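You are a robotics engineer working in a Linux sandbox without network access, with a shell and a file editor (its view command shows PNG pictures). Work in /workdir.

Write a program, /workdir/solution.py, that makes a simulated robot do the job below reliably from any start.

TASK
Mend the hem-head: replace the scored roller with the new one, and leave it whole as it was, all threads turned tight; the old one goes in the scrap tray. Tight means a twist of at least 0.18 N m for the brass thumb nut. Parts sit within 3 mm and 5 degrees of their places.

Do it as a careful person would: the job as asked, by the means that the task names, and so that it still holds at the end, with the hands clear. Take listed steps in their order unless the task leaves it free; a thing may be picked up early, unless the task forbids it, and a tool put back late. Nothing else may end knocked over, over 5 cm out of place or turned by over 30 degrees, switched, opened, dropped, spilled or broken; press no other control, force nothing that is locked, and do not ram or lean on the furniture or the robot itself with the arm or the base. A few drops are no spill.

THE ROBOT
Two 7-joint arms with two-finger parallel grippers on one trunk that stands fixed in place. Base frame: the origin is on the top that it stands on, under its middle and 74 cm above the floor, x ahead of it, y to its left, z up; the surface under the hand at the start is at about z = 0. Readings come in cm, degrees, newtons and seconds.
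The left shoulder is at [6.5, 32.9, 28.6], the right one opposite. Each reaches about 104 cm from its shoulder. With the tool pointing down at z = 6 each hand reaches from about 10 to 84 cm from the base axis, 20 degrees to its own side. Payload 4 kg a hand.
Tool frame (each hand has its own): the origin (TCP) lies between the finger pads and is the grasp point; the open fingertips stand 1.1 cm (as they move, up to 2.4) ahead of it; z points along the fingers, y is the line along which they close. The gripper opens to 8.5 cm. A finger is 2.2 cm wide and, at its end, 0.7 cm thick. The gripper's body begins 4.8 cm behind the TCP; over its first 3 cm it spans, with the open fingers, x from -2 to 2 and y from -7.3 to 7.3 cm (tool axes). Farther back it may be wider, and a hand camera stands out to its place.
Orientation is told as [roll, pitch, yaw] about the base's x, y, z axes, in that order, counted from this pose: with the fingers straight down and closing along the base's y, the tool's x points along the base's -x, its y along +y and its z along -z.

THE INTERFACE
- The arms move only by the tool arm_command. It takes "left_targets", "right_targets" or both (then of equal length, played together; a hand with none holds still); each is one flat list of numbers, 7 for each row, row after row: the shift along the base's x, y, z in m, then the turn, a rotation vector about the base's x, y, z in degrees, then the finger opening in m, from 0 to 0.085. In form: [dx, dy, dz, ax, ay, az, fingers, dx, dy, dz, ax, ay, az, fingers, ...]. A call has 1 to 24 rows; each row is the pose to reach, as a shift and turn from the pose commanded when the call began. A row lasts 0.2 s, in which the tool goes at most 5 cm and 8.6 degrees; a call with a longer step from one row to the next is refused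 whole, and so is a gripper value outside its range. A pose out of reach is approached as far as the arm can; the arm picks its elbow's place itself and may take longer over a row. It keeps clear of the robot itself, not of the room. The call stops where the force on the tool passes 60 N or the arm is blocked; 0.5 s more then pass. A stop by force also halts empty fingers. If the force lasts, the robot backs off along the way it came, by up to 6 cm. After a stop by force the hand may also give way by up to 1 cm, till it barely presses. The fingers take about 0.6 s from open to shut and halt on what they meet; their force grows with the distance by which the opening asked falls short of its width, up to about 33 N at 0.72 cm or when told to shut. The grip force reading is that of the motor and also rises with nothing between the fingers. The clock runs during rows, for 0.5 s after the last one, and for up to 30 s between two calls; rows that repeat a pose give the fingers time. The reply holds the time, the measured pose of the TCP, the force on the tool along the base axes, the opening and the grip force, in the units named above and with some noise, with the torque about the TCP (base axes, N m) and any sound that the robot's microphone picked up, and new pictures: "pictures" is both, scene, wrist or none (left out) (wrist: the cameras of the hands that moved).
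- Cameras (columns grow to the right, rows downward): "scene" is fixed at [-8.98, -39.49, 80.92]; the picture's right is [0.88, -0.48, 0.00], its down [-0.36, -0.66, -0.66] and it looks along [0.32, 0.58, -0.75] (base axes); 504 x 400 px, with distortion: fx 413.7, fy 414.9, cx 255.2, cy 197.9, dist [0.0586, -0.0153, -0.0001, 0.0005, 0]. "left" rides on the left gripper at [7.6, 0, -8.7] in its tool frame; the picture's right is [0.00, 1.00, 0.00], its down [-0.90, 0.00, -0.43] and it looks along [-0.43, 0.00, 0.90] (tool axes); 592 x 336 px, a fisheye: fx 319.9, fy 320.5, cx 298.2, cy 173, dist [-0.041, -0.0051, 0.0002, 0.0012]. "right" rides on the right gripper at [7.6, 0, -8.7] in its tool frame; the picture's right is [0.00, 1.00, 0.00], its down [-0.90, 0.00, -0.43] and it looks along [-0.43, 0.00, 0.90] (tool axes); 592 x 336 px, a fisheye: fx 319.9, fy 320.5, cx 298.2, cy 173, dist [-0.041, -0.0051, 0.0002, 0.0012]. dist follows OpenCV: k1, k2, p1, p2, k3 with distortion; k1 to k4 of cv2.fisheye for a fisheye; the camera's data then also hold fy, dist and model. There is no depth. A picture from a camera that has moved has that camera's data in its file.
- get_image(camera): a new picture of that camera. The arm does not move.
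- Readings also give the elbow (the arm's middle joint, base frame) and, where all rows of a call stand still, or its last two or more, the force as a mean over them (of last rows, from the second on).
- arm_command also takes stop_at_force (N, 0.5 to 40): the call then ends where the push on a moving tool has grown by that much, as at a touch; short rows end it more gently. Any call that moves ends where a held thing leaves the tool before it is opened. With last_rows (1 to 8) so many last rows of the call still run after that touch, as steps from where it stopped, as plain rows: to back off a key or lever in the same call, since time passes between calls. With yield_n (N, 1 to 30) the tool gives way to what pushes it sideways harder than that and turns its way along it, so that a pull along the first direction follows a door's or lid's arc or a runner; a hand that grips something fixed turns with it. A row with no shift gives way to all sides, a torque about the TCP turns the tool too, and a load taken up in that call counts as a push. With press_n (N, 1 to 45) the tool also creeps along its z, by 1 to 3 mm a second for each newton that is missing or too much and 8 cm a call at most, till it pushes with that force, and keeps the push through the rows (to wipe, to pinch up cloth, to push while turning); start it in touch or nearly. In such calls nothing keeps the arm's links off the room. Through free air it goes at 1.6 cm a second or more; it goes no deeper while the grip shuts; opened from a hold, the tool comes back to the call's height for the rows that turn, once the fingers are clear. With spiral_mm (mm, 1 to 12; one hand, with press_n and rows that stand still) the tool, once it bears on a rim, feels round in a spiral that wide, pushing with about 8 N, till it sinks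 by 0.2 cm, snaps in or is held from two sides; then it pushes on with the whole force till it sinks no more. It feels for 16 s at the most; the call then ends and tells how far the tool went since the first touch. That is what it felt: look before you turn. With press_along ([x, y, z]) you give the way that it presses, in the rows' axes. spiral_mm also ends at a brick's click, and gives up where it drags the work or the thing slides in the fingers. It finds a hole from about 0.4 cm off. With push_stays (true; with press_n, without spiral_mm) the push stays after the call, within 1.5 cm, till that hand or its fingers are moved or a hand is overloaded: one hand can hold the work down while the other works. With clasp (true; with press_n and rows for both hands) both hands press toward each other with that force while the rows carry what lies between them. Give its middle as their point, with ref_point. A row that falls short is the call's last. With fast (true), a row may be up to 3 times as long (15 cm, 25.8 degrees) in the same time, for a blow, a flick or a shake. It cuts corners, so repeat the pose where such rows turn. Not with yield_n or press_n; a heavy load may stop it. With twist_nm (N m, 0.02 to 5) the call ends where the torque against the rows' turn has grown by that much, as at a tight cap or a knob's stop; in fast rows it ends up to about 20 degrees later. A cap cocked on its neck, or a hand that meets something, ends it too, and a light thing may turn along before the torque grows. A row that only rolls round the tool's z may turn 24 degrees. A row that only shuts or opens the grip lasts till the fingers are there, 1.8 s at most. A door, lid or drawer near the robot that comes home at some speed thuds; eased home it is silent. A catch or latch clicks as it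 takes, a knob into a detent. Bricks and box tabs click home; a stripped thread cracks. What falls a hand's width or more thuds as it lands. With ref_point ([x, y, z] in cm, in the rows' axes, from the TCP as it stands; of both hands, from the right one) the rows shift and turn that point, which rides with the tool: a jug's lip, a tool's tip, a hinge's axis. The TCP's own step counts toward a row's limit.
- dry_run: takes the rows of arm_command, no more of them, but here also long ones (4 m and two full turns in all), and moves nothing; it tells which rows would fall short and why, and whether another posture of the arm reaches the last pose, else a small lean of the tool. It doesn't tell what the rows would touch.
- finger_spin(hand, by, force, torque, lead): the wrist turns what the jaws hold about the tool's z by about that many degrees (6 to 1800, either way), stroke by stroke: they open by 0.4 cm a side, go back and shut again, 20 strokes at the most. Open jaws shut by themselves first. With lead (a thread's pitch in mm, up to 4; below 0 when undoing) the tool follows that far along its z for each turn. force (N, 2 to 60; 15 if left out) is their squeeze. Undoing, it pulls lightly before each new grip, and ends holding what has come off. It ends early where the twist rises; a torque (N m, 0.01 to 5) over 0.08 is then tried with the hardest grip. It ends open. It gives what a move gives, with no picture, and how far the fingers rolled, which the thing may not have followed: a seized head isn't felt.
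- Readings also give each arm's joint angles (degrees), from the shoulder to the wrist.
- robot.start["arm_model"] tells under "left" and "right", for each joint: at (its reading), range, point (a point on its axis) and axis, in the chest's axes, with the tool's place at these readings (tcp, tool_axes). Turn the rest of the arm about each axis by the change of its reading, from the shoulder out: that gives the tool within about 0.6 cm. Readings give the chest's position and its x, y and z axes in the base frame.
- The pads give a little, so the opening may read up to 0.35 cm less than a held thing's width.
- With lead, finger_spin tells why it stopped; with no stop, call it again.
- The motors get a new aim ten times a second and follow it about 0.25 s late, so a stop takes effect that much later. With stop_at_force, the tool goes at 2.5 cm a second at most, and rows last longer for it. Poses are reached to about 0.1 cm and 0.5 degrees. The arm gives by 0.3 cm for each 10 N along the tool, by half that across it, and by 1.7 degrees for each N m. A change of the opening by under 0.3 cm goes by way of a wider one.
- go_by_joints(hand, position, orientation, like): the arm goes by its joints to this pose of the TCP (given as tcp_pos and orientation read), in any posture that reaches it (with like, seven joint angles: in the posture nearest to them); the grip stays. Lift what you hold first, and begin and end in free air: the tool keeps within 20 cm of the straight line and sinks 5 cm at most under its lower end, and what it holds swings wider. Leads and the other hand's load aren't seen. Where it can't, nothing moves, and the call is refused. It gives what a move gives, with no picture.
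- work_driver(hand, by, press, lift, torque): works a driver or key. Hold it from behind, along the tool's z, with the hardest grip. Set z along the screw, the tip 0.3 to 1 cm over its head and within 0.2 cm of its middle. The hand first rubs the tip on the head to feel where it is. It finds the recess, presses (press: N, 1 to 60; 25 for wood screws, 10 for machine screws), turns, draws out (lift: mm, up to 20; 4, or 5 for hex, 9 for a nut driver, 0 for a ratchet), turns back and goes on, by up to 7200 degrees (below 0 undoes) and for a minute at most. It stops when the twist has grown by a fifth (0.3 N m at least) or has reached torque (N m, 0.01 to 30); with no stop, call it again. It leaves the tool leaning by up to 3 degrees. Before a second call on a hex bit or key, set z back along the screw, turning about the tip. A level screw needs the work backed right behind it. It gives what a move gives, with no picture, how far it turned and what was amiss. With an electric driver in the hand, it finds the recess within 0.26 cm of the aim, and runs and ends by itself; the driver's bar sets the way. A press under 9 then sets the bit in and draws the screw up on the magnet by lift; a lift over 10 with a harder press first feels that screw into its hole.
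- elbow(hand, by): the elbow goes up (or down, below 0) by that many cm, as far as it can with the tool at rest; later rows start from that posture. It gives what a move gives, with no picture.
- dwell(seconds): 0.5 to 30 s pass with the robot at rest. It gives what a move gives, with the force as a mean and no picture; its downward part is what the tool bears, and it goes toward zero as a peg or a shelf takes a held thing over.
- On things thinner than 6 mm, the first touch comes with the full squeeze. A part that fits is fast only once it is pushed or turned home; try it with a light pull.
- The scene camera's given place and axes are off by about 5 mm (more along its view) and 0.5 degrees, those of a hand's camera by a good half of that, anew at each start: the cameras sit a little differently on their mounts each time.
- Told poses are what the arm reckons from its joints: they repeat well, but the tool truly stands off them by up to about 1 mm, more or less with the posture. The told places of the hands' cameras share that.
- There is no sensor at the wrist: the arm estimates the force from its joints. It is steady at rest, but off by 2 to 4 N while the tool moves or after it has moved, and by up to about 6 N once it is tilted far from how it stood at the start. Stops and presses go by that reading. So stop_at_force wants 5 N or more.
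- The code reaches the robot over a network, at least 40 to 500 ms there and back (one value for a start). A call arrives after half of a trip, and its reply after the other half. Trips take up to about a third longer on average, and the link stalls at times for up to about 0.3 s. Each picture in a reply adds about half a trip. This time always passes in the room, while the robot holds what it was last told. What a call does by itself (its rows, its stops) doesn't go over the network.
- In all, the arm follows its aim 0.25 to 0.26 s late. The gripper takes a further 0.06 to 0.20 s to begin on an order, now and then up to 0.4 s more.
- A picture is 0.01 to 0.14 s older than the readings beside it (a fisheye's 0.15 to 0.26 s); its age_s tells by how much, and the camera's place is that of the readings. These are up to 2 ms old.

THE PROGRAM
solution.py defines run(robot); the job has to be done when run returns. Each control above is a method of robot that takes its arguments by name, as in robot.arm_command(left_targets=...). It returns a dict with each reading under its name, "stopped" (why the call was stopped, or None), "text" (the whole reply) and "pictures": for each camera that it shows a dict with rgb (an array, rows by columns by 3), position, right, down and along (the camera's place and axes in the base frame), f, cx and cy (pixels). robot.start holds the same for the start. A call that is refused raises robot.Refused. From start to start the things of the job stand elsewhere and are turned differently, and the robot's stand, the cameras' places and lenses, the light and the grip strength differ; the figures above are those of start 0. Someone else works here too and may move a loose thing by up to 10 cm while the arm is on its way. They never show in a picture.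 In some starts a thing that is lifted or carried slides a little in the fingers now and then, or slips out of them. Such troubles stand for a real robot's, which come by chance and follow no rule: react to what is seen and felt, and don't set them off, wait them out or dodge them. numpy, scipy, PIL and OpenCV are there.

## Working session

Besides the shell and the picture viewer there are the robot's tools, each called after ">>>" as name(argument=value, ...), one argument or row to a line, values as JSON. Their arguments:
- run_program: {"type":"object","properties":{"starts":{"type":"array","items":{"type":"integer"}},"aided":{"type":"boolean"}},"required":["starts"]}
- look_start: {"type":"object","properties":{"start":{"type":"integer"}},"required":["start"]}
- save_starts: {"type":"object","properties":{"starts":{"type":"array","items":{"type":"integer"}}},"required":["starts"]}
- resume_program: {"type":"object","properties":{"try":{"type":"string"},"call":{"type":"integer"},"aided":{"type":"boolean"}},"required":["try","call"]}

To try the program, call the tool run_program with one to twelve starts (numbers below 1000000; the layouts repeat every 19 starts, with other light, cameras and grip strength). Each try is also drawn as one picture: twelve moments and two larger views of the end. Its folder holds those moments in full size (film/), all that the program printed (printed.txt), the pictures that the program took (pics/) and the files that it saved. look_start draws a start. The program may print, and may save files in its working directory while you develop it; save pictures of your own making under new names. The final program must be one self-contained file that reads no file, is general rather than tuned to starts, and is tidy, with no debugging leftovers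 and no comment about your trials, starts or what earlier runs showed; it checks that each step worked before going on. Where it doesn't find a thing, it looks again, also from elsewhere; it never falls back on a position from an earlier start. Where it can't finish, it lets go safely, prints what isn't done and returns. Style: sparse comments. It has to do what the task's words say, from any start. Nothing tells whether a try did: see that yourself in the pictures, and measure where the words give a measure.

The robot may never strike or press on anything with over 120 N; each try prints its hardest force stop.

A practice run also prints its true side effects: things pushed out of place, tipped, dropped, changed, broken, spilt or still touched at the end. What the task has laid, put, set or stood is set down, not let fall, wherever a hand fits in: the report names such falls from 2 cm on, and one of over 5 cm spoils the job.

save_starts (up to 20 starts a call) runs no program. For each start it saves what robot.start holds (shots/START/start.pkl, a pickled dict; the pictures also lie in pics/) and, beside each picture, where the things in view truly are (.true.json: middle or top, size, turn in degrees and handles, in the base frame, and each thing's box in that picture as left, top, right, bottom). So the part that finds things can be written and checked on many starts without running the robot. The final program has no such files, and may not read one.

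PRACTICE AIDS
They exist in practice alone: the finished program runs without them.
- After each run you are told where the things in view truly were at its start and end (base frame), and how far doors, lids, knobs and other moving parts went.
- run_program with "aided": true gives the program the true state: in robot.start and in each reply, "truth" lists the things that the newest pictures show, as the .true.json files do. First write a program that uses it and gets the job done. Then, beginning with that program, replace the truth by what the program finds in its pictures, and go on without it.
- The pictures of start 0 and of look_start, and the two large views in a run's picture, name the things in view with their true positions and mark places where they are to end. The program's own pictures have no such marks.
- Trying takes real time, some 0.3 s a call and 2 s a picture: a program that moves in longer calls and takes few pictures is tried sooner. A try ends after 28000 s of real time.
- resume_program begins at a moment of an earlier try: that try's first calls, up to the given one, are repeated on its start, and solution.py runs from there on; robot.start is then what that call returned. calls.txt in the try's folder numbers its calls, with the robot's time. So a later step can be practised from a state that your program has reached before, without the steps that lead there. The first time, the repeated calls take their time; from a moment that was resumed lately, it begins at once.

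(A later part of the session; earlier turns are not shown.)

>>> run_program(
  starts=[200,201,202,203,204,205,206,207,208,209],
)

```text
start 200: the program ran to its end; ended at 1095 s after 552 calls; force stops 0; side effects: none; picture: runs/047_start200/film.png
truly, at the start (base frame, cm): new roller middle [31.2, 19.8, 1.0], turned -107.0 degrees; bevelled pre-hem roller middle [19.0, 16.0, 9.0], turned -90.0 degrees; blue bearing bridge middle [19.0, 19.6, 10.6], turned -90.0 degrees; brass thumb nut middle [19.0, 16.0, 12.1], turned -90.0 degrees; brass thumb nut middle [19.0, 23.2, 12.1], turned -90.0 degrees; scored roller middle [19.0, 16.0, 5.9], turned -90.0 degrees; scrap tray top [11.0, -16.0, 0.4], turned -90.0 degrees; leaflet middle [48.0, 22.7, 13.3], turned -91.0 degrees
truly, at the end (base frame, cm): new roller middle [19.0, 16.0, 5.9], turned 104.0 degrees; bevelled pre-hem roller middle [19.0, 16.0, 9.0], turned -83.0 degrees; blue bearing bridge middle [19.0, 19.7, 10.6], turned -90.0 degrees; brass thumb nut middle [19.0, 16.0, 12.1], turned -130.0 degrees; brass thumb nut middle [19.0, 23.2, 12.1], turned 152.0 degrees; scored roller middle [11.1, -16.1, 1.4], turned -81.0 degrees; scrap tray top [11.0, -16.0, 0.4], turned -90.0 degrees; scrap tray middle [11.0, -16.0, 1.4], turned -90.0 degrees; leaflet middle [48.0, 22.7, 13.3], turned -91.0 degrees

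start 201: the program ran to its end; ended at 1106 s after 502 calls; force stops 0; side effects: none; picture: runs/047_start201/film.png
truly, at the start (base frame, cm): new roller middle [28.5, 15.9, 1.0], turned -180.0 degrees; bevelled pre-hem roller middle [19.0, 6.0, 9.0], turned -90.0 degrees; blue bearing bridge middle [19.0, 9.6, 10.6], turned -90.0 degrees; brass thumb nut middle [19.0, 6.0, 12.1], turned -90.0 degrees; brass thumb nut middle [19.0, 13.2, 12.1], turned -90.0 degrees; scored roller middle [19.0, 6.0, 5.9], turned -90.0 degrees; scrap tray top [21.3, -15.7, 0.4], turned -7.0 degrees; leaflet middle [46.5, 11.5, 13.3], turned -96.0 degrees; scrap tray middle [21.3, -15.7, 1.4], turned -7.0 degrees
truly, at the end (base frame, cm): new roller middle [19.0, 6.0, 5.9], turned -179.0 degrees; bevelled pre-hem roller middle [19.0, 6.0, 9.0], turned -95.0 degrees; blue bearing bridge middle [19.0, 9.6, 10.6], turned -90.0 degrees; brass thumb nut middle [19.0, 6.0, 12.1], turned -131.0 degrees; brass thumb nut middle [19.0, 13.2, 12.1], turned -132.0 degrees; scored roller middle [21.4, -15.7, 1.4], turned -5.0 degrees; scrap tray top [21.3, -15.7, 0.4], turned -7.0 degrees; scrap tray middle [21.3, -15.7, 1.4], turned -7.0 degrees; leaflet middle [46.5, 11.5, 13.3], turned -96.0 degrees

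start 202: the program ran to its end; ended at 1118 s after 513 calls; force stops 0; side effects: none; picture: runs/047_start202/film.png
truly, at the start (base frame, cm): new roller middle [15.4, 6.2, 1.0], turned -122.0 degrees; bevelled pre-hem roller middle [19.0, 16.0, 9.0], turned -90.0 degrees; blue bearing bridge middle [19.0, 19.6, 10.6], turned -90.0 degrees; brass thumb nut middle [19.0, 16.0, 12.1], turned -90.0 degrees; brass thumb nut middle [19.0, 23.2, 12.1], turned -90.0 degrees; scored roller middle [19.0, 16.0, 5.9], turned -90.0 degrees; scrap tray top [20.2, -11.7, 0.4], turned -116.0 degrees; leaflet middle [51.6, 16.2, 13.3], turned -89.0 degrees
truly, at the end (base frame, cm): new roller middle [19.0, 16.0, 5.9], turned 162.0 degrees; bevelled pre-hem roller middle [19.0, 16.0, 9.0], turned -80.0 degrees; blue bearing bridge middle [19.0, 19.6, 10.6], turned -90.0 degrees; brass thumb nut middle [19.0, 16.0, 12.1], turned -131.0 degrees; brass thumb nut middle [19.0, 23.2, 12.1], turned -131.0 degrees; scored roller middle [20.3, -11.8, 1.4], turned -110.0 degrees; scrap tray top [20.2, -11.7, 0.4], turned -116.0 degrees; scrap tray middle [20.2, -11.7, 1.4], turned -116.0 degrees; leaflet middle [51.6, 16.2, 13.3], turned -89.0 degrees

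start 203: the program ran to its end; ended at 1007 s after 496 calls; force stops 0; side effects: none; picture: runs/047_start203/film.png
truly, at the start (base frame, cm): new roller middle [29.9, 17.4, 1.0], turned 58.0 degrees; bevelled pre-hem roller middle [19.0, 21.0, 9.0], turned -90.0 degrees; blue bearing bridge middle [19.0, 24.6, 10.6], turned -90.0 degrees; brass thumb nut middle [19.0, 21.0, 12.1], turned -90.0 degrees; brass thumb nut middle [19.0, 28.2, 12.1], turned -90.0 degrees; scored roller middle [19.0, 21.0, 5.9], turned -90.0 degrees; scrap tray top [23.2, 1.3, 0.4], turned 143.0 degrees; leaflet middle [48.7, 31.1, 13.3], turned -79.0 degrees; scrap tray middle [23.2, 1.3, 1.4], turned 143.0 degrees
truly, at the end (base frame, cm): new roller middle [19.0, 21.0, 5.9], turned 58.0 degrees; bevelled pre-hem roller middle [19.0, 21.0, 9.0], turned -95.0 degrees; blue bearing bridge middle [19.0, 24.6, 10.6], turned -90.0 degrees; brass thumb nut middle [19.0, 21.0, 12.1], turned -100.0 degrees; brass thumb nut middle [19.0, 28.2, 12.1], turned -135.0 degrees; scored roller middle [23.4, 1.3, 1.4], turned -95.0 degrees; scrap tray top [23.2, 1.3, 0.4], turned 143.0 degrees; scrap tray middle [23.2, 1.3, 1.4], turned 143.0 degrees

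start 204: the program ran to its end; ended at 723 s after 468 calls; force stops 0; side effects: none; picture: runs/047_start204/film.png
truly, at the start (base frame, cm): new roller middle [6.4, 18.7, 1.0], turned -22.0 degrees; bevelled pre-hem roller middle [19.0, 16.0, 9.0], turned -90.0 degrees; blue bearing bridge middle [19.0, 19.6, 10.6], turned -90.0 degrees; brass thumb nut middle [19.0, 16.0, 12.1], turned -90.0 degrees; brass thumb nut middle [19.0, 23.2, 12.1], turned -90.0 degrees; scored roller middle [19.0, 16.0, 5.9], turned -90.0 degrees; scrap tray top [21.2, -11.6, 0.4], turned 153.0 degrees; leaflet middle [43.4, 22.4, 13.3], turned -90.0 degrees
truly, at the end (base frame, cm): new roller middle [6.4, 18.7, 1.0], turned -22.0 degrees; bevelled pre-hem roller middle [19.0, 16.0, 9.0], turned -90.0 degrees; blue bearing bridge middle [19.0, 19.6, 10.6], turned -90.0 degrees; brass thumb nut middle [19.0, 16.0, 12.1], turned -90.0 degrees; brass thumb nut middle [19.0, 23.2, 12.1], turned -90.0 degrees; scored roller middle [19.0, 16.0, 5.9], turned -90.0 degrees; scrap tray top [21.2, -11.6, 0.4], turned 153.0 degrees; scrap tray middle [21.2, -11.6, 1.4], turned 153.0 degrees; leaflet middle [43.4, 22.4, 13.3], turned -90.0 degrees
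Trying again: the new roller was not found.
Trying again: the new roller was not found.
Trying again: the new roller was not found.
Trying again: the new roller was not found.
Trying again: the new roller was not found.
Trying again: the new roller was not found.
Trying again: the new roller was not found.
Trying again: the new roller was not found.
Stopped: the new roller was not found. Not done: find the parts, take off the post nut, take off the shaft nut, take off the bridge, take off the bevelled roller, take off the spacer, scrap the scored roller, fit the new roller, fit the spacer, fit the bevelled roller, fit the bridge, screw on the shaft nut, screw on the post nut, check the scrap tray.

start 205: the program ran to its end; ended at 1106 s after 504 calls; force stops 0; side effects: none; picture: runs/047_start205/film.png
truly, at the start (base frame, cm): new roller middle [32.8, 5.3, 1.0], turned -79.0 degrees; bevelled pre-hem roller middle [19.0, 16.0, 9.0], turned -90.0 degrees; blue bearing bridge middle [19.0, 19.6, 10.6], turned -90.0 degrees; brass thumb nut middle [19.0, 16.0, 12.1], turned -90.0 degrees; brass thumb nut middle [19.0, 23.2, 12.1], turned -90.0 degrees; scored roller middle [19.0, 16.0, 5.9], turned -90.0 degrees; scrap tray top [11.0, -16.0, 0.4], turned -90.0 degrees; leaflet middle [49.3, 13.1, 13.3], turned -89.0 degrees
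truly, at the end (base frame, cm): new roller middle [19.0, 16.0, 5.9], turned 145.0 degrees; bevelled pre-hem roller middle [19.0, 16.0, 9.0], turned -96.0 degrees; blue bearing bridge middle [19.0, 19.5, 10.6], turned -90.0 degrees; brass thumb nut middle [19.0, 16.0, 12.1], turned 153.0 degrees; brass thumb nut middle [19.0, 23.2, 12.1], turned -132.0 degrees; scored roller middle [10.9, -15.8, 1.4], turned -80.0 degrees; scrap tray top [11.0, -16.0, 0.4], turned -90.0 degrees; leaflet middle [49.3, 13.1, 13.3], turned -89.0 degrees; scrap tray middle [11.0, -16.0, 1.4], turned -90.0 degrees

start 206: the program ran to its end; ended at 1137 s after 563 calls; force stops 0; side effects: none; picture: runs/047_start206/film.png
truly, at the start (base frame, cm): new roller middle [20.3, -4.1, 1.0], turned -143.0 degrees; bevelled pre-hem roller middle [19.0, 16.0, 9.0], turned -90.0 degrees; blue bearing bridge middle [19.0, 19.6, 10.6], turned -90.0 degrees; brass thumb nut middle [19.0, 16.0, 12.1], turned -90.0 degrees; brass thumb nut middle [19.0, 23.2, 12.1], turned -90.0 degrees; scored roller middle [19.0, 16.0, 5.9], turned -90.0 degrees; scrap tray top [11.0, -16.0, 0.4], turned -90.0 degrees; leaflet middle [41.7, 11.5, 13.3], turned -100.0 degrees; scrap tray middle [11.0, -16.0, 1.4], turned -90.0 degrees
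truly, at the end (base frame, cm): new roller middle [19.0, 16.1, 5.9], turned -114.0 degrees; bevelled pre-hem roller middle [19.0, 16.0, 9.0], turned -126.0 degrees; blue bearing bridge middle [19.0, 19.6, 10.6], turned -90.0 degrees; brass thumb nut middle [19.0, 16.0, 12.1], turned -138.0 degrees; brass thumb nut middle [19.0, 23.2, 12.1], turned -16.0 degrees; scored roller middle [11.1, -16.3, 1.4], turned -95.0 degrees; scrap tray top [11.0, -16.0, 0.4], turned -90.0 degrees; leaflet middle [41.7, 11.5, 13.3], turned -100.0 degrees; scrap tray middle [11.0, -16.0, 1.4], turned -90.0 degrees
Trying again: the part left the fingers.

start 207: the program ran to its end; ended at 906 s after 503 calls; force stops 0; side effects: none; picture: runs/047_start207/film.png
truly, at the start (base frame, cm): new roller middle [17.3, 2.4, 1.0], turned 139.0 degrees; bevelled pre-hem roller middle [19.0, 16.0, 9.0], turned -90.0 degrees; blue bearing bridge middle [19.0, 19.6, 10.6], turned -90.0 degrees; brass thumb nut middle [19.0, 16.0, 12.1], turned -90.0 degrees; brass thumb nut middle [19.0, 23.2, 12.1], turned -90.0 degrees; scored roller middle [19.0, 16.0, 5.9], turned -90.0 degrees; scrap tray top [11.0, -16.0, 0.4], turned -90.0 degrees; leaflet middle [46.5, 3.3, 13.3], turned -89.0 degrees; scrap tray middle [11.0, -16.0, 1.4], turned -90.0 degrees
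truly, at the end (base frame, cm): new roller middle [18.9, 16.0, 5.9], turned 142.0 degrees; bevelled pre-hem roller middle [19.0, 16.0, 9.0], turned 175.0 degrees; blue bearing bridge middle [19.0, 19.6, 10.6], turned -90.0 degrees; brass thumb nut middle [19.0, 16.0, 12.1], turned -179.0 degrees; brass thumb nut middle [19.0, 23.2, 12.1], turned -132.0 degrees; scored roller middle [11.0, -16.0, 1.4], turned -80.0 degrees; scrap tray top [11.0, -16.0, 0.4], turned -90.0 degrees; leaflet middle [46.5, 3.3, 13.3], turned -89.0 degrees; scrap tray middle [11.0, -16.0, 1.4], turned -90.0 degrees

start 208: the program ran to its end; ended at 939 s after 487 calls; force stops 0; side effects: none; picture: runs/047_start208/film.png
truly, at the start (base frame, cm): new roller middle [14.6, 1.5, 1.0], turned -163.0 degrees; bronze spacer middle [19.0, 16.0, 7.5], turned -90.0 degrees; bevelled pre-hem roller middle [19.0, 16.0, 9.0], turned -90.0 degrees; blue bearing bridge middle [19.0, 19.6, 10.6], turned -90.0 degrees; brass thumb nut middle [19.0, 16.0, 12.1], turned -90.0 degrees; brass thumb nut middle [19.0, 23.2, 12.1], turned -90.0 degrees; scored roller middle [19.0, 16.0, 5.9], turned -90.0 degrees; scrap tray top [11.0, -16.0, 0.4], turned -90.0 degrees; leaflet middle [42.4, 10.3, 13.3], turned -104.0 degrees
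truly, at the end (base frame, cm): new roller middle [19.0, 16.0, 5.9], turned -133.0 degrees; bronze spacer middle [19.0, 16.0, 7.5], turned -94.0 degrees; bevelled pre-hem roller middle [19.0, 16.0, 9.0], turned -96.0 degrees; blue bearing bridge middle [19.0, 19.7, 10.6], turned -90.0 degrees; brass thumb nut middle [19.0, 16.0, 12.1], turned -135.0 degrees; brass thumb nut middle [19.0, 23.2, 12.1], turned 35.0 degrees; scored roller middle [10.8, -15.9, 1.4], turned -156.0 degrees; scrap tray top [11.0, -16.0, 0.4], turned -90.0 degrees; leaflet middle [42.4, 10.3, 13.3], turned -104.0 degrees; scrap tray middle [11.0, -16.0, 1.4], turned -90.0 degrees

start 209: the program ran to its end; ended at 891 s after 473 calls; force stops 0; side effects: none; picture: runs/047_start209/film.png
truly, at the start (base frame, cm): new roller middle [30.9, 8.0, 1.0], turned -179.0 degrees; bevelled pre-hem roller middle [19.0, 6.0, 9.0], turned -90.0 degrees; blue bearing bridge middle [19.0, 9.6, 10.6], turned -90.0 degrees; brass thumb nut middle [19.0, 6.0, 12.1], turned -90.0 degrees; brass thumb nut middle [19.0, 13.2, 12.1], turned -90.0 degrees; scored roller middle [19.0, 6.0, 5.9], turned -90.0 degrees; scrap tray top [13.3, -12.7, 0.4], turned -91.0 degrees; leaflet middle [49.3, 12.5, 13.3], turned -92.0 degrees
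truly, at the end (base frame, cm): new roller middle [19.0, 6.0, 5.9], turned 165.0 degrees; bevelled pre-hem roller middle [19.0, 6.0, 9.0], turned -80.0 degrees; blue bearing bridge middle [19.0, 9.7, 10.6], turned -90.0 degrees; brass thumb nut middle [19.0, 6.0, 12.1], turned -129.0 degrees; brass thumb nut middle [19.0, 13.2, 12.1], turned -131.0 degrees; scored roller middle [13.3, -12.5, 1.4], turned -95.0 degrees; scrap tray top [13.3, -12.7, 0.4], turned -91.0 degrees; leaflet middle [49.3, 12.5, 13.3], turned -92.0 degrees; scrap tray middle [13.3, -12.7, 1.4], turned -91.0 degrees
```

```bash
cd /workdir && ls && ls runs | tail -20 && ls runs/047_start204 runs/047_start204/pics && cat runs/047_start204/printed.txt | head -30 && cat dev/util.py
```

```text
__pycache__
dev
m0.png
m1.png
pics
runs
shots
solution.py
src
src_v1
src_v2
src_v3
src_v4
src_v5
src_v6
start0
046_start126
046_start127
046_start128
046_start129
046_start130
046_start131
046_start132
046_start133
046_start134
046_start137
047_start200
047_start201
047_start202
047_start203
047_start204
047_start205
047_start206
047_start207
047_start208
047_start209
runs/047_start204:
calls.txt
film
film.png
pics
printed.txt
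solution.py

runs/047_start204/pics:
000_left.json
000_left.png
000_right.json
000_right.png
000_scene.json
000_scene.png
006_right.json
006_right.png
010_right.json
010_right.png
014_right.json
014_right.png
017_right.json
017_right.png
021_right.json
021_right.png
025_right.json
025_right.png
029_right.json
029_right.png
032_right.json
032_right.png
036_right.json
036_right.png
040_right.json
040_right.png
046_right.json
046_right.png
051_right.json
051_right.png
056_right.json
056_right.png
062_right.json
062_right.png
067_right.json
067_right.png
072_right.json
072_right.png
077_right.json
077_right.png
082_right.json
082_right.png
088_right.json
088_right.png
093_right.json
093_right.png
098_right.json
098_right.png
103_right.json
103_right.png
113_right.json
113_right.png
117_right.json
117_right.png
122_right.json
122_right.png
126_right.json
126_right.png
131_right.json
131_right.png
135_right.json
135_right.png
140_right.json
140_right.png
145_right.json
145_right.png
150_right.json
150_right.png
164_right.json
164_right.png
168_right.json
168_right.png
173_right.json
173_right.png
177_right.json
177_right.png
181_right.json
181_right.png
186_right.json
186_right.png
190_right.json
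190_right.png
195_right.json
195_right.png
200_right.json
200_right.png
204_right.json
204_right.png
208_right.json
208_right.png
217_right.json
217_right.png
221_right.json
221_right.png
226_right.json
226_right.png
231_right.json
231_right.png
236_right.json
236_right.png
240_right.json
240_right.png
244_right.json
244_right.png
249_right.json
249_right.png
254_right.json
254_right.png
266_right.json
266_right.png
270_right.json
270_right.png
275_right.json
275_right.png
279_right.json
279_right.png
283_right.json
283_right.png
287_right.json
287_right.png
292_right.json
292_right.png
296_right.json
296_right.png
300_right.json
300_right.png
305_right.json
305_right.png
309_right.json
309_right.png
313_right.json
313_right.png
318_right.json
318_right.png
322_right.json
322_right.png
334_right.json
334_right.png
338_right.json
338_right.png
343_right.json
343_right.png
347_right.json
347_right.png
351_right.json
351_right.png
356_right.json
356_right.png
360_right.json
360_right.png
365_right.json
365_right.png
370_right.json
370_right.png
374_right.json
374_right.png
378_right.json
378_right.png
387_right.json
387_right.png
391_right.json
391_right.png
395_right.json
395_right.png
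399_right.json
399_right.png
403_right.json
403_right.png
407_right.json
407_right.png
412_right.json
412_right.png
416_right.json
416_right.png
421_right.json
421_right.png
433_right.json
433_right.png
437_right.json
437_right.png
441_right.json
441_right.png
445_right.json
445_right.png
449_right.json
449_right.png
454_right.json
454_right.png
458_right.json
458_right.png
462_right.json
462_right.png
466_right.json
466_right.png
470_right.json
470_right.png
475_right.json
475_right.png
483_right.json
483_right.png
487_right.json
487_right.png
491_right.json
491_right.png
495_right.json
495_right.png
500_right.json
500_right.png
504_right.json
504_right.png
508_right.json
508_right.png
512_right.json
512_right.png
517_right.json
517_right.png
Trying again: the new roller was not found.
Trying again: the new roller was not found.
Trying again: the new roller was not found.
Trying again: the new roller was not found.
Trying again: the new roller was not found.
Trying again: the new roller was not found.
Trying again: the new roller was not found.
Trying again: the new roller was not found.
Stopped: the new roller was not found. Not done: find the parts, take off the post nut, take off the shaft nut, take off the bridge, take off the bevelled roller, take off the spacer, scrap the scored roller, fit the new roller, fit the spacer, fit the bevelled roller, fit the bridge, screw on the shaft nut, screw on the post nut, check the scrap tray.
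import json,glob,os,sys,pickle
for _f in sorted(glob.glob('/workdir/src/[a-y]_*.py')): exec(compile(open(_f).read(),_f,'exec'))
CAMAX=np.array([[0,1,0],[.9026,0,.4305],[.4305,0,-.9026]]).T
def load(f,mount=np.zeros(6),opening=8.5):
    p=json.load(open(f[:-4]+'.json'));p['rgb']=cv2.imread(f)[:,:,::-1].copy()
    told=Pose(np.array(p['position']),np.column_stack([p[k] for k in('right','down','along')]))
    hand=told*Pose(np.array([-7.6,0,8.7]),CAMAX).inverse();v=View(p,mount,[hand(s) for s in gripper_solids(opening)]);v.hand=hand;v.rgb=p['rgb'];v.f=f;return v
def crop(v,model,pose,txt='',S=300):
    pts,n,w=v.edges(model,pose);px=v.project(pose(pts));al=v.project(pose(model[:,0]))
    c=(al.max(0)+al.min(0))/2;h=max((al.max(0)-al.min(0)).max()*.7,20);k=S/2/h
    M=np.array([[k,0,S/2-k*c[0]],[0,k,S/2-k*c[1]]]);i=cv2.warpAffine(v.rgb[:,:,::-1],M,(S,S),flags=cv2.INTER_CUBIC)
    for q in px@M[:,:2].T+M[:,2]: cv2.circle(i,tuple(np.round(q).astype(int)),1,(0,255,0),-1)
    i=i[::-1,::-1].copy()
    for j,t in enumerate(txt.split('\n')): cv2.putText(i,t,(3,12+13*j),0,.42,(255,255,0),1)
    return i
def sheet(ims,cols,f='m0.png'):
    ims=ims+[ims[0]*0]*(-len(ims)%cols);cv2.imwrite(f,np.vstack([np.hstack(ims[i:i+cols]) for i in range(0,len(ims),cols)]))
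np.set_printoptions(precision=3,suppress=True,linewidth=170)
def solve(obs,x0,sig,reaches=(12,8,5,3,2,2)):
    x=x0.copy()
    for reach in reaches:
        ms=[]
        for v,m,p in obs(x):
            mt=v.match(m,p,reach);idx=[np.argmin(length(m[:,0]-q)) for q in mt[0]];ms.append((idx,mt))
        def err(x): return np.concatenate([(x-x0)/sig]+[v.residuals((m[i,0],*mt[1:]),p,reach/3) for (v,m,p),(i,mt) in zip(obs(x),ms)])
        x=least_squares(err,x,method='lm',xtol=1e-5,ftol=1e-5).x
    return x
def looks(run):
    out={};fs=iter(sorted(glob.glob(f'{run}/pics/*_right.png'),key=lambda f:int(os.path.basename(f).split('_')[0]))[1:])
    for e in pickle.load(open(f'{run}/events.pkl','rb')):
        if e[0]=='look':
            s=e[3];f=next(fs);p=json.load(open(f[:-4]+'.json'));p['rgb']=cv2.imread(f)[:,:,::-1].copy()
            hand=Pose(*s['hand']);v=View(p,s['mount'],[hand(x) for x in gripper_solids(s['width'])]);v.hand=hand;v.rgb=p['rgb'];v.s=s;v.truth=e[2];v.n=e[1];v.f=f;v.run=run;out[e[1]]=v
    return out
def bench_of(v):
    parts=make_parts();b=Bench(parts);s=v.s
    for p in parts: p.pose=s['poses'][p.name] and Pose(*s['poses'][p.name])
    b.head=Pose(*s['head']);b.table_tint=s['tint'];b.bare=np.unpackbits(s['bare'])[:b.bare.size].reshape(b.bare.shape)>0;b.leaflet=s['leaflet'].astype(float)
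    return b,{p.name:p for p in parts}
def desc(p): return f"{p.place.round(2)} {Rotation.from_matrix(p.axes).as_euler('xyz', degrees=True).round(1)}"
```

```bash
cd /workdir && cat src/a_head.py src/b_parts.py src/c_vision.py
```

```text
"""Replace the scored roller of the hem-head. Lengths in cm, angles in degrees, base frame."""
from contextlib import suppress
from dataclasses import dataclass
from itertools import islice, product

import cv2
import numpy as np
from scipy import ndimage
from scipy.optimize import least_squares
from scipy.spatial.transform import Rotation

UP = np.array([0.0, 0.0, 1.0])
ORIGIN = np.zeros(3)

SHOULDER = np.array([6.0, -33.0, 28.6])
COLUMNS = np.array([(0.0, 0.0), (6.0, -33.0), (6.0, 33.0)])     # the trunk and the arms' bases
UPPER_ARM, FOREARM = 42.1, 31.4
EASY_JOINTS = (-15, -10, 0, 30, -85, 20, -160), (100, 90, 0, 140, 85, 105, 160)
WRIST_RISE = 31.0           # from the TCP up to the wrist joint
FOLDED = 25.2               # the wrist comes no nearer to the shoulder
STRETCHED = 72.0            # and gets no farther from it
EASY_YAW = -150.0           # the wrist turns freely by 80 degrees either way from here
STROKE = 110.0
STROKES = 30
YAWS = np.arange(-275, 0, 15)
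TIPS = (-40, 73)            # how far the hand tips near the table, camera down and camera up
BANK = 35.0                 # a part on edge falls flat from this angle
TIPPING = 70.0              # a round part falls onto its foot from this tilt
WIDE = 8.5
PLAY = 1.5                  # how much wider than a part the fingers open
PAD = 1.1                   # half the width of a finger
CROOKED = 8.0               # a part tilted by more than this is not level
HOVER = 6.0
DRAG = 4.0
HIGH = 33.0                 # above everything on the table
OUTLOOKS = ((28, 10, -10), (38, -26, -30), (32, -4, -90), (36, -12, -180), (25, 14, -180), (24, 22, -100))
REST, LEFT_REST = np.array([32.0, -10.0, HIGH]), np.array([21.0, 75.0, 38.0])
SLACK = np.array([0.4, 0.4, 0.6, 2, 2, 2])      # how far the hand may stand off the state that it holds
TRIES = 9

STUD_GAP = 7.2
STUD_TOP = 12.4
PLATE_TOP = 1.2
TRAY_FLOOR = 0.4
WASHER = (0, 0, 4.6)        # brass, fixed under the roller
PITCH = 0.125
THREAD = 0.72               # how far a nut travels on its thread
SNUG = 0.25                 # N m, the twist that ends a stroke
TWISTS = (0.36, 0.3, 0.25, 0.21)    # N m; a nut gets the first that the grip can give

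# Red-green and green-blue log ratios relative to the table's, and their spreads.
TABLE = (-0.02, 0.0, 0.11, 0.065)
BRASS = (0.16, 0.56, 0.24, 0.36)
BRONZE = (0.25, 0.52, 0.24, 0.33)
BLUE = (-0.41, -0.61, 0.3, 0.33)
STEEL = (-0.03, -0.2, 0.15, 0.13)
RUST = (0.24, 0.13, 0.14, 0.16)
RED = (0.95, -0.08, 0.55, 0.3)
GREEN = (-0.105, -0.105, 0.035, 0.045)
GLARE = 258
OPPONENT = np.array([[1 / 3, 1, 0], [1 / 3, -1, 1], [1 / 3, 0, -1]], np.float32)


class Setback(Exception):
    """A step went wrong and may be tried again."""


# ---------------------------------------------------------------- geometry

def turn(*vector):
    return Rotation.from_rotvec(vector, degrees=True).as_matrix()


def wrap(angle, period=360):
    return (angle + period / 2) % period - period / 2


def length(v):
    return np.linalg.norm(v, axis=-1)


def first(pair):
    return pair[0]


def at_height(place, z):
    return np.array([place[0], place[1], z], float)


@dataclass
class Pose:
    place: np.ndarray
    axes: np.ndarray

    def __call__(self, points):
        return np.asarray(points) @ self.axes.T + self.place

    def __mul__(self, other):
        return Pose(self(other.place), self.axes @ other.axes)

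    def inverse(self):
        return Pose(-self.place @ self.axes, self.axes.T)

    def nudged(self, step):
        return self * Pose(np.asarray(step[:3], float), turn(*step[3:]))

    @property
    def yaw(self):
        return np.degrees(np.arctan2(self.axes[1, 0], self.axes[0, 0]))

    @property
    def tilt(self):
        return np.degrees(np.arccos(np.clip(self.axes[2, 2], -1, 1)))


def level(place, yaw=0.0):
    return Pose(np.array(place, float), turn(0, 0, yaw))


def hand_pose(state):
    """A state is x, y, z, lean about x and y, yaw. The hand's z is up, its y the closing line, its camera at -x."""
    return Pose(np.array(state[:3], float), turn(state[3], state[4], 0) @ turn(0, 0, state[5]))


def hand_state(pose):
    swing = Rotation.align_vectors([pose.axes[:, 2]], [UP])[0]
    yaw = Pose(pose.place, swing.as_matrix().T @ pose.axes).yaw
    return np.r_[pose.place, swing.as_rotvec(degrees=True)[:2], EASY_YAW + wrap(yaw - EASY_YAW)]


def wrist_offset(state):
    return hand_pose(state)(WRIST_RISE * UP) - SHOULDER


def posture(pose, shoulder=SHOULDER):
    """The joint angles for this pose of the hand, with the elbow straight up."""
    wrist = pose(WRIST_RISE * UP) - shoulder
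    bend = np.arccos(np.clip((wrist @ wrist - UPPER_ARM ** 2 - FOREARM ** 2) / (2 * UPPER_ARM * FOREARM), -1, 1))
    lift = np.arctan2(length(wrist[:2]), wrist[2]) - np.angle(UPPER_ARM + FOREARM * np.exp(1j * bend))
    pan, lift, bend = np.degrees([np.arctan2(wrist[1], wrist[0]), lift, bend])
    rest = (turn(0, 0, pan) @ turn(0, lift + bend, 0)).T @ pose.axes * [1, -1, -1]
    return np.r_[pan, lift, 0, bend, Rotation.from_matrix(rest).as_euler("ZYZ", degrees=True) * [-1, 1, -1]]


def strain(start, goal):
    """By how many degrees the joints leave their easy ranges on this way."""
    states = np.linspace(start, goal, 5)
    joints = np.unwrap([posture(hand_pose(state)) for state in states], period=360, axis=0)[1:]
    joints[:, 0] -= 0.4 * length(states[1:, 3:5])       # the elbow swings out as the hand leans
    return np.abs(joints - np.clip(joints, *EASY_JOINTS)).sum()


def reaching(place, yaw, tip=0.0, point=ORIGIN, bank=0.0):
    """The state with this point of the hand at this place, leaning where the arm's reach calls for it."""
    out = at_height(place - SHOULDER, 0)
    axis = np.cross(UP, out / length(out))
    for lean in sorted(range(-60, 41), key=abs):
        state = np.r_[ORIGIN, (turn(0, 0, yaw) @ (bank, tip, 0) + lean * axis)[:2], yaw]
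        state[:3] = place - hand_pose(state)(point)
        if FOLDED <= length(wrist_offset(state)) <= STRETCHED - 2:
            break
    return state


def backed(state, by):
    return np.r_[hand_pose(state)(by * UP), state[3:]]


def raised(state, by):
    return state + [0, 0, by, 0, 0, 0]


def fingertip(opening):
    """How far the fingertips stand ahead of the TCP."""
    return np.interp(opening, [0.5, 3.0, 4.3, 5.6, 7.0, 8.5], [2.43, 2.36, 2.22, 1.98, 1.63, 1.1])


def gripper_solids(opening):
    """Corner points of the fingers and their links, in the hand's frame."""
    y, z = opening / 2, -fingertip(opening)
    finger = [(y, z), (y + 0.8, z), (y + 1.7, z + 1), (y + 2.2, z + 4), (y, z + 4)]
    links = [(y, z + 4), (y + 3.2, z + 4.2), (y + 3.4, z + 6), (6.5, 8), (0, 8), (0, 4.8)]
    return [np.array([(x, side * a, b) for a, b in outline for x in (-half, 0, half)])
            for outline, half in ((finger, 1.15), (links, 2.0)) for side in (-1, 1)]


def hand_points(opening):
    camera = [(x, y, 6.5) for x in (-9.8, -7.6, -5.4) for y in (-2.2, 0, 2.2)]
    back = [(x, y, z) for x, z in ((5.5, 9), (5.2, 12)) for y in (-3, 0, 3)]
    wrist = [(x, y, 15) for x in (-8.5, -3) for y in (-4.5, 0, 4.5)]
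    forearm = [(x, y, z) for x, y in ((-5, 0), (5, 0), (0, -5), (0, 5)) for z in range(16, 37, 5)]
    return np.concatenate([*gripper_solids(opening), camera, back, wrist, forearm])


def righting(slant):
    """The tip of the hand that brings a part held at this slant nearest to upright, and the tilt that remains."""
    tip = np.clip(-slant, *TIPS)
    return tip, abs(slant + tip)


# ---------------------------------------------------------------- parts
# An edge model has a row per sample: point, tangent and the normals of the two faces that meet there.

def ring(radius, z, face_a, face_b, count=48, x=0.0):
    """A circular edge; the faces' normals are given as (outward, upward)."""
    angle = np.linspace(0, 2 * np.pi, count, endpoint=False)
    out = np.column_stack([np.cos(angle), np.sin(angle), np.zeros(count)])
    faces = [a * out + b * UP for a, b in (face_a, face_b)]
    return np.stack([radius * out + [x, 0, z], np.cross(UP, out), *faces], axis=1)


def bore(radius, low, high, x=0.0):
    return [ring(radius, low, (0, -1), (0, -1), 24, x), ring(radius, high, (0, 1), (0, 1), 24, x)]


def turned(*profile):
    """The edges of a round body whose outer wall runs upward through these (radius, height) corners."""
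    faces = [(0, -1), *(np.diff(profile, axis=0)[:, ::-1] * [1, -1]), (0, 1)]
    return [ring(*corner, below, above) for corner, below, above in zip(profile, faces, faces[1:])]


def drum(radius, low, high, chamfer):
    return turned((radius - chamfer, low), (radius, low + chamfer), (radius, high - chamfer), (radius - chamfer, high))


def box(*size):
    half, unit = np.array(size) / 2, np.eye(3)
    return [np.array([[(s * unit[i] + a * unit[j] + b * unit[k] + UP) * half, unit[i], a * unit[j], b * unit[k]]
                      for s in np.linspace(-0.85, 0.85, count)])
            for i, j, k, count in ((0, 1, 2, 24), (1, 2, 0, 12), (2, 0, 1, 3)) for a in (-1, 1) for b in (-1, 1)]


@dataclass(eq=False)
class Part:
    """A part's frame has its origin in the middle of its foot."""
    name: str
    size: tuple
    colour: tuple
    edges: np.ndarray
    grip: float = 0.0       # height of the fingertips over the foot when it is held
    seat: float = 0.0       # height of the foot in the assembled head
    station: float = 0.0    # distance from the shaft toward the second stud
    rests: tuple = (0, 90)  # the tilts at which it can lie on a flat surface
    home: Pose = None       # where it belongs, as the camera sees it
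    pose: Pose = None       # where it was last seen

    def __post_init__(self):
        self.edges = np.concatenate(self.edges)
        self.length, self.width, self.height = self.size
        self.middle = self.height / 2 * UP
        self.round = self.length == self.width
        self.sided = 180 in self.rests
        self.threaded = self.colour == BRASS

    @property
    def on_head(self):
        return bool(self.pose and self.home) and self.on_stud(self.pose)

    @property
    def on_edge(self):
        return not self.round and bool(abs(self.pose.axes[2, 1]) > 0.7)

    @property
    def span(self):
        """Its width between the fingers."""
        return self.height if self.on_edge else self.width

    def on_stud(self, pose):
        centred = length((pose.place - self.home.place)[:2]) < 0.5
        return centred and pose.tilt < CROOKED and self.seat - 0.5 < pose.place[2] < STUD_TOP

    def seen_at(self, pose):
        """Notes a new pose, taking the ends not to have changed places."""
        swapped = bool(self.pose) and abs(wrap(pose.yaw - self.pose.yaw)) > 90
        self.pose = pose * level(ORIGIN, 180 * swapped)

    def lowest(self, pose):
        return pose(self.edges[:, 0])[:, 2].min()

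    def about(self, middle, axes):
        return Pose(middle - axes @ self.middle, axes)

    def slant(self, grasp):
        """How far it is turned from upright about the closing line, counted the way that is easier to undo."""
        angle = np.degrees(np.arctan2(*grasp.axes[[0, 2], 2 - self.on_edge]))
        return wrap(angle + np.mean(TIPS), 360 if self.sided else 180) - np.mean(TIPS)

    def levelling(self, grasp):
        """The bank and the tip of the hand with which it is set down."""
        return -BANK * self.on_edge, righting(self.slant(grasp))[0]

    def attitudes(self, tilts):
        """A coarse set of the ways in which it may lie at these tilts."""
        yaws = range(0, 360, 45 if self.round else 90)
        return [turn(*tilt * turn(0, 0, yaw)[0]) for tilt in tilts for yaw in (yaws if tilt % 180 else [0])]

    def grasps(self):
        """Pairs of a cost and a state in which the pads lie on either side of the part."""
        pads = (PAD - fingertip(self.width)) * UP
        depth = self.lowest(self.pose) + (self.width - 1.1 if self.on_edge else self.grip)
        along = self.pose.axes[:, 2 if self.round else 0]
        yaws = YAWS + wrap(np.degrees(np.arctan2(along[1], along[0])) - YAWS[0], 15)
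        for yaw, tip, shift in product(yaws, range(TIPS[0], 41, 10), [0] if self.round else [0, -3.5, 3.5]):
            place = self.pose(self.middle + (shift, 0, 0))
            axes = hand_pose(reaching(place, yaw, tip, pads)).axes
            state = reaching(at_height(place, max(depth + PAD * np.abs(axes[2]).sum(), place[2])), yaw, tip, pads)
            grasp = hand_pose(state).inverse() * self.pose
            skew = length(grasp.axes[1, [2] if self.round else [0, 2 - self.on_edge]])
            left = righting(self.slant(grasp))[1]
            regrasps = int(grasp.tilt > CROOKED or shift != 0) + (left > TIPPING)
            swapped = not self.round and abs(grasp.yaw) > 90
            yield 25 * skew + 6 * regrasps + left / 15 + 3 * swapped + abs(tip) / 40, state


def make_parts():
    roller = drum(2.81, 0, 2, 0.145) + bore(0.65, 0.14, 1.86)
    spacer = drum(1.3, 0, 1.2, 0.05) + bore(0.645, 0.09, 1.11)
    bevel = turned((2.46, 0), (2.52, 0.06), (2.52, 0.88), (1.62, 1.8)) + bore(0.66, 0.16, 1.64)
    bridge = box(10.4, 3.0, 1.2) + bore(0.47, 0, 1.2, STUD_GAP / 2) + bore(0.47, 0, 1.2, -STUD_GAP / 2)
    nut = turned((0.94, 0), (1.425, 0.78), (1.5, 0.855), (1.5, 1.725), (1.425, 1.8)) + bore(0.45, 0.02, 1.78)
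    return (Part("scrap tray", (13, 11, 2.8), RED, box(13, 11, 2.8)),
            Part("scored roller", (5.6, 5.6, 2.0), RUST, roller, 0.9, 4.9),
            Part("new roller", (5.6, 5.6, 2.0), STEEL, roller, 0.9, 4.9),
            Part("spacer", (2.6, 2.6, 1.2), BRONZE, spacer, 0.22, 6.9),
            Part("bevelled roller", (5.0, 5.0, 1.8), STEEL, bevel, 0.15, 8.1, 0, (0, 90, 180)),
            Part("bridge", (10.4, 3.0, 1.2), BLUE, bridge, 0.22, 10.0, STUD_GAP / 2),
            Part("shaft nut", (3.0, 3.0, 1.8), BRASS, nut, 0.35, 11.2, 0, (0, 46, 90, 180)),
            Part("post nut", (3.0, 3.0, 1.8), BRASS, nut, 0.35, 11.2, STUD_GAP, (0, 46, 90, 180)))


# ---------------------------------------------------------------- vision

def sample(image, pixels):
    flat = pixels.reshape(-1, 2)
    padded = np.resize(flat, (len(flat) // 512 + 1, 512, 2)).astype(np.float32)
    values = cv2.remap(image, padded, None, cv2.INTER_LINEAR, borderMode=cv2.BORDER_REPLICATE)
    return values.reshape(-1, *image.shape[2:])[:len(flat)].reshape(pixels.shape[:-1] + image.shape[2:])


def is_colour(tint, colour):
    return length((tint - colour[:2]) / colour[2:]) < 1


def lenient_mean(scores):
    """A mean over views that makes little of the worst, in which the thing may be hidden."""
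    return (scores.sum() - 0.8 * scores.min()) / (len(scores) - 0.8)


class View:
    """A picture of the hand's fisheye camera. `mount` corrects the camera's told pose."""

    def __init__(self, picture, mount, hidden_by=()):
        self.told = Pose(np.array(picture["position"], float),
                         np.column_stack([picture[k] for k in ("right", "down", "along")]))
        self.camera = self.told.nudged(mount)
        self.focal = np.array([picture["f"], picture["fy"]])
        self.centre = np.array([picture["cx"], picture["cy"]])
        self.lens = np.r_[np.array(picture["dist"])[::-1], 1.0]
        self.image = cv2.GaussianBlur(picture["rgb"].astype(np.float32), (0, 0), 0.8) + 12
        self.open = np.zeros(self.image.shape[:2], np.float32)
        self.open[4:-4, 12:-12] = 1
        for solid in hidden_by:
            self.hide(solid)

    def silhouette(self, solid, margin):
        outline = cv2.convexHull(np.round(self.project(solid)).astype(np.int32))
        mask = cv2.fillConvexPoly(np.zeros(self.open.shape, np.uint8), outline, 1)
        return cv2.polylines(mask, [outline], True, 1, 2 * margin + 1) > 0

    def hide(self, solid):
        self.open[self.silhouette(solid, 2)] = 0

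    def overlap(self, mask, solid):
        """How well the solid's silhouette and the patch of the mask round it cover each other."""
        inside, around = (self.silhouette(solid, margin) & (self.open > 0) for margin in (0, 8))
        return np.count_nonzero(mask & inside) / max(np.count_nonzero(inside | mask & around), 1)

    def project(self, points):
        local = (points - self.camera.place) @ self.camera.axes
        radius = np.maximum(length(local[..., :2]), 1e-9)
        angle = np.minimum(np.arctan2(radius, local[..., 2]), 1.5)
        scale = angle * np.polyval(self.lens, angle ** 2) / radius
        return local[..., :2] * scale[..., None] * self.focal + self.centre

    def shows(self, points):
        return sample(self.open, self.project(points)) > 0.5

    def tint(self, points):
        return np.log(sample(self.image, self.project(points))) @ OPPONENT[:, 1:]

    def edges(self, model, pose):
        """The model's visible samples: points, normals in the picture, and weights that favour outlines."""
        points = pose(model[:, 0])
        sight = (self.camera.place - points) @ pose.axes
        facing = np.einsum("nkj,nj->nk", model[:, 2:], sight) > 0
        keep = facing.any(axis=1) & self.shows(points)
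        along = self.project(points + 0.01 * model[:, 1] @ pose.axes.T) - self.project(points)
        normals = along[:, ::-1] * [1, -1] / np.maximum(length(along), 1e-9)[:, None]
        return model[keep, 0], normals[keep], np.where(facing.all(axis=1), 0.5, 1.0)[keep]

    def match(self, model, pose, reach):
        """Pairs each visible sample with the best edge within `reach` pixels along its normal."""
        points, normals, weights = self.edges(model, pose)
        pixels = self.project(pose(points))
        offsets = np.arange(-reach - 1, reach + 1.01, 0.25)
        line = pixels[:, None] + offsets[:, None] * normals[:, None]
        side = normals[:, None, ::-1] * [1, -1]
        profile = sum(sample(self.image, line + s * side) for s in (-1.2, 0, 1.2))
        profile = profile / profile.mean(axis=1, keepdims=True) @ OPPONENT * [1, 1.5, 1.5]
        slope = length(profile[:, 4:] - profile[:, :-4])
        middle, offsets = slope[:, 2:-2], offsets[4:-4]
        peak = middle >= ndimage.maximum_filter1d(slope, 5, axis=1)[:, 2:-2]
        merit = middle * peak * np.exp(-0.7 * (offsets / reach) ** 2)
        weights = weights * np.clip((merit.max(axis=1) - 0.02) / 0.05, 0, 1)
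        return points, normals, pixels + offsets[merit.argmax(axis=1), None] * normals, weights

    def misses(self, matches, pose):
        points, normals, targets, _ = matches
        return np.sum((self.project(pose(points)) - targets) * normals, axis=1)

    def residuals(self, matches, pose, reach):
        miss = self.misses(matches, pose) * 3 / reach
        return matches[3] * np.sign(miss) * np.sqrt(np.log1p(miss ** 2))


def support(views, model, pose):
    """The share of the visible model that lies on edges of the pictures."""
    found = total = 0.0
    for view in views:
        matches = view.match(model, pose, 3)
        found += np.sum(matches[3] * np.exp(-0.5 * view.misses(matches, pose) ** 2))
        total += view.edges(model, pose)[2].sum()
    return found / max(total, 45)


def fit(views, model, pose, freedom, reaches=(6, 4, 2, 2), axes=np.eye(3)):
    """Refines a pose on the pictures' edges; `freedom` is its likely error along and about `axes`."""
    basis = np.kron(np.eye(2), pose.axes.T @ axes) @ np.diag(freedom)[:, np.array(freedom) > 0]
    step = np.zeros(basis.shape[1])

    def errors(trial, found, reach):
        moved = pose.nudged(basis @ trial)
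        return np.concatenate([trial] + [v.residuals(m, moved, reach) for v, m in zip(views, found)])

    for reach in reaches:
        found = [view.match(model, pose.nudged(basis @ step), reach) for view in views]
        step = least_squares(errors, step, method="lm", ftol=1e-4, args=(found, reach)).x
    pose = pose.nudged(basis @ step)
    return support(views, model, pose), pose


def calibrate(views, model, pose):
    """Fits the camera's mount together with the place of a fixed model that was seen from all round."""
    spread = np.array([0.3, 0.3, 0.3, 0.3, 0.3, 0.3, 1, 1, 0.01, 0.01, 0.01, 5])
    step = np.zeros(12)

    def apply(trial):
        for view in views:
            view.camera = view.told.nudged((trial * spread)[:6])
        return pose.nudged((trial * spread)[6:])

    def errors(trial, found, reach):
        moved = apply(trial)
        return np.concatenate([trial] + [v.residuals(m, moved, reach) for v, m in zip(views, found)])

    for reach in (20, 14, 10, 7, 5, 3, 2, 2):
        moved = apply(step)
        found = [view.match(model, moved, reach) for view in views]
        step = least_squares(errors, step, method="lm", ftol=1e-5, args=(found, reach)).x
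    moved = apply(step)
    return support(views, model, moved), moved, (step * spread)[:6]


def plane(low, high, pitch, z):
    x, y = np.meshgrid(np.arange(low[0], high[0], pitch), np.arange(low[1], high[1], pitch), indexing="ij")
    return np.dstack([x, y, np.full(x.shape, float(z))])


def footprint(part, pose, points, margin=0.0):
    local = level(pose(part.middle), pose.yaw).inverse()(points)
    if part.round:
        return length(local[..., :2]) < part.width / 2 + margin
    return np.all(np.abs(local[..., :2]) < np.array(part.size[:2]) / 2 + margin, axis=-1)


def patches(share, seen, points, part, count):
    """The level poses at which a map of colour shares best matches the part's footprint."""
    pitch = points[1, 0, 0] - points[0, 0, 0]
    half = pitch * np.ceil((length(np.array(part.size[:2])) / 2 + 2) / pitch)
    kernel = plane((-half, -half), (half + pitch / 2, half + pitch / 2), pitch, 0)

    def mean_in(mask):
        weights = (mask / mask.sum()).astype(np.float32)
        found, shown = (cv2.filter2D(m.astype(np.float32), -1, weights, borderType=cv2.BORDER_CONSTANT)
                        for m in (share, seen))
        return found / np.maximum(shown, 0.6)

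    yaws = [0] if part.round else range(0, 180, 5)
    scores = []
    for yaw in yaws:
        inside, near, around = (footprint(part, level((0, 0, 0), yaw), kernel, m) for m in (0, 0.2, 1.4))
        scores.append(mean_in(inside) - mean_in(around & ~near))
    best, which = np.max(scores, axis=0), np.argmax(scores, axis=0)
    peaks = np.argwhere((best == ndimage.maximum_filter(best, int(2.5 / pitch))) & (best > 0.2))
    peaks = sorted(map(tuple, peaks), key=lambda peak: -best[peak])[:count]
    return [(best[peak], level(points[peak], yaws[which[peak]])) for peak in peaks]
```

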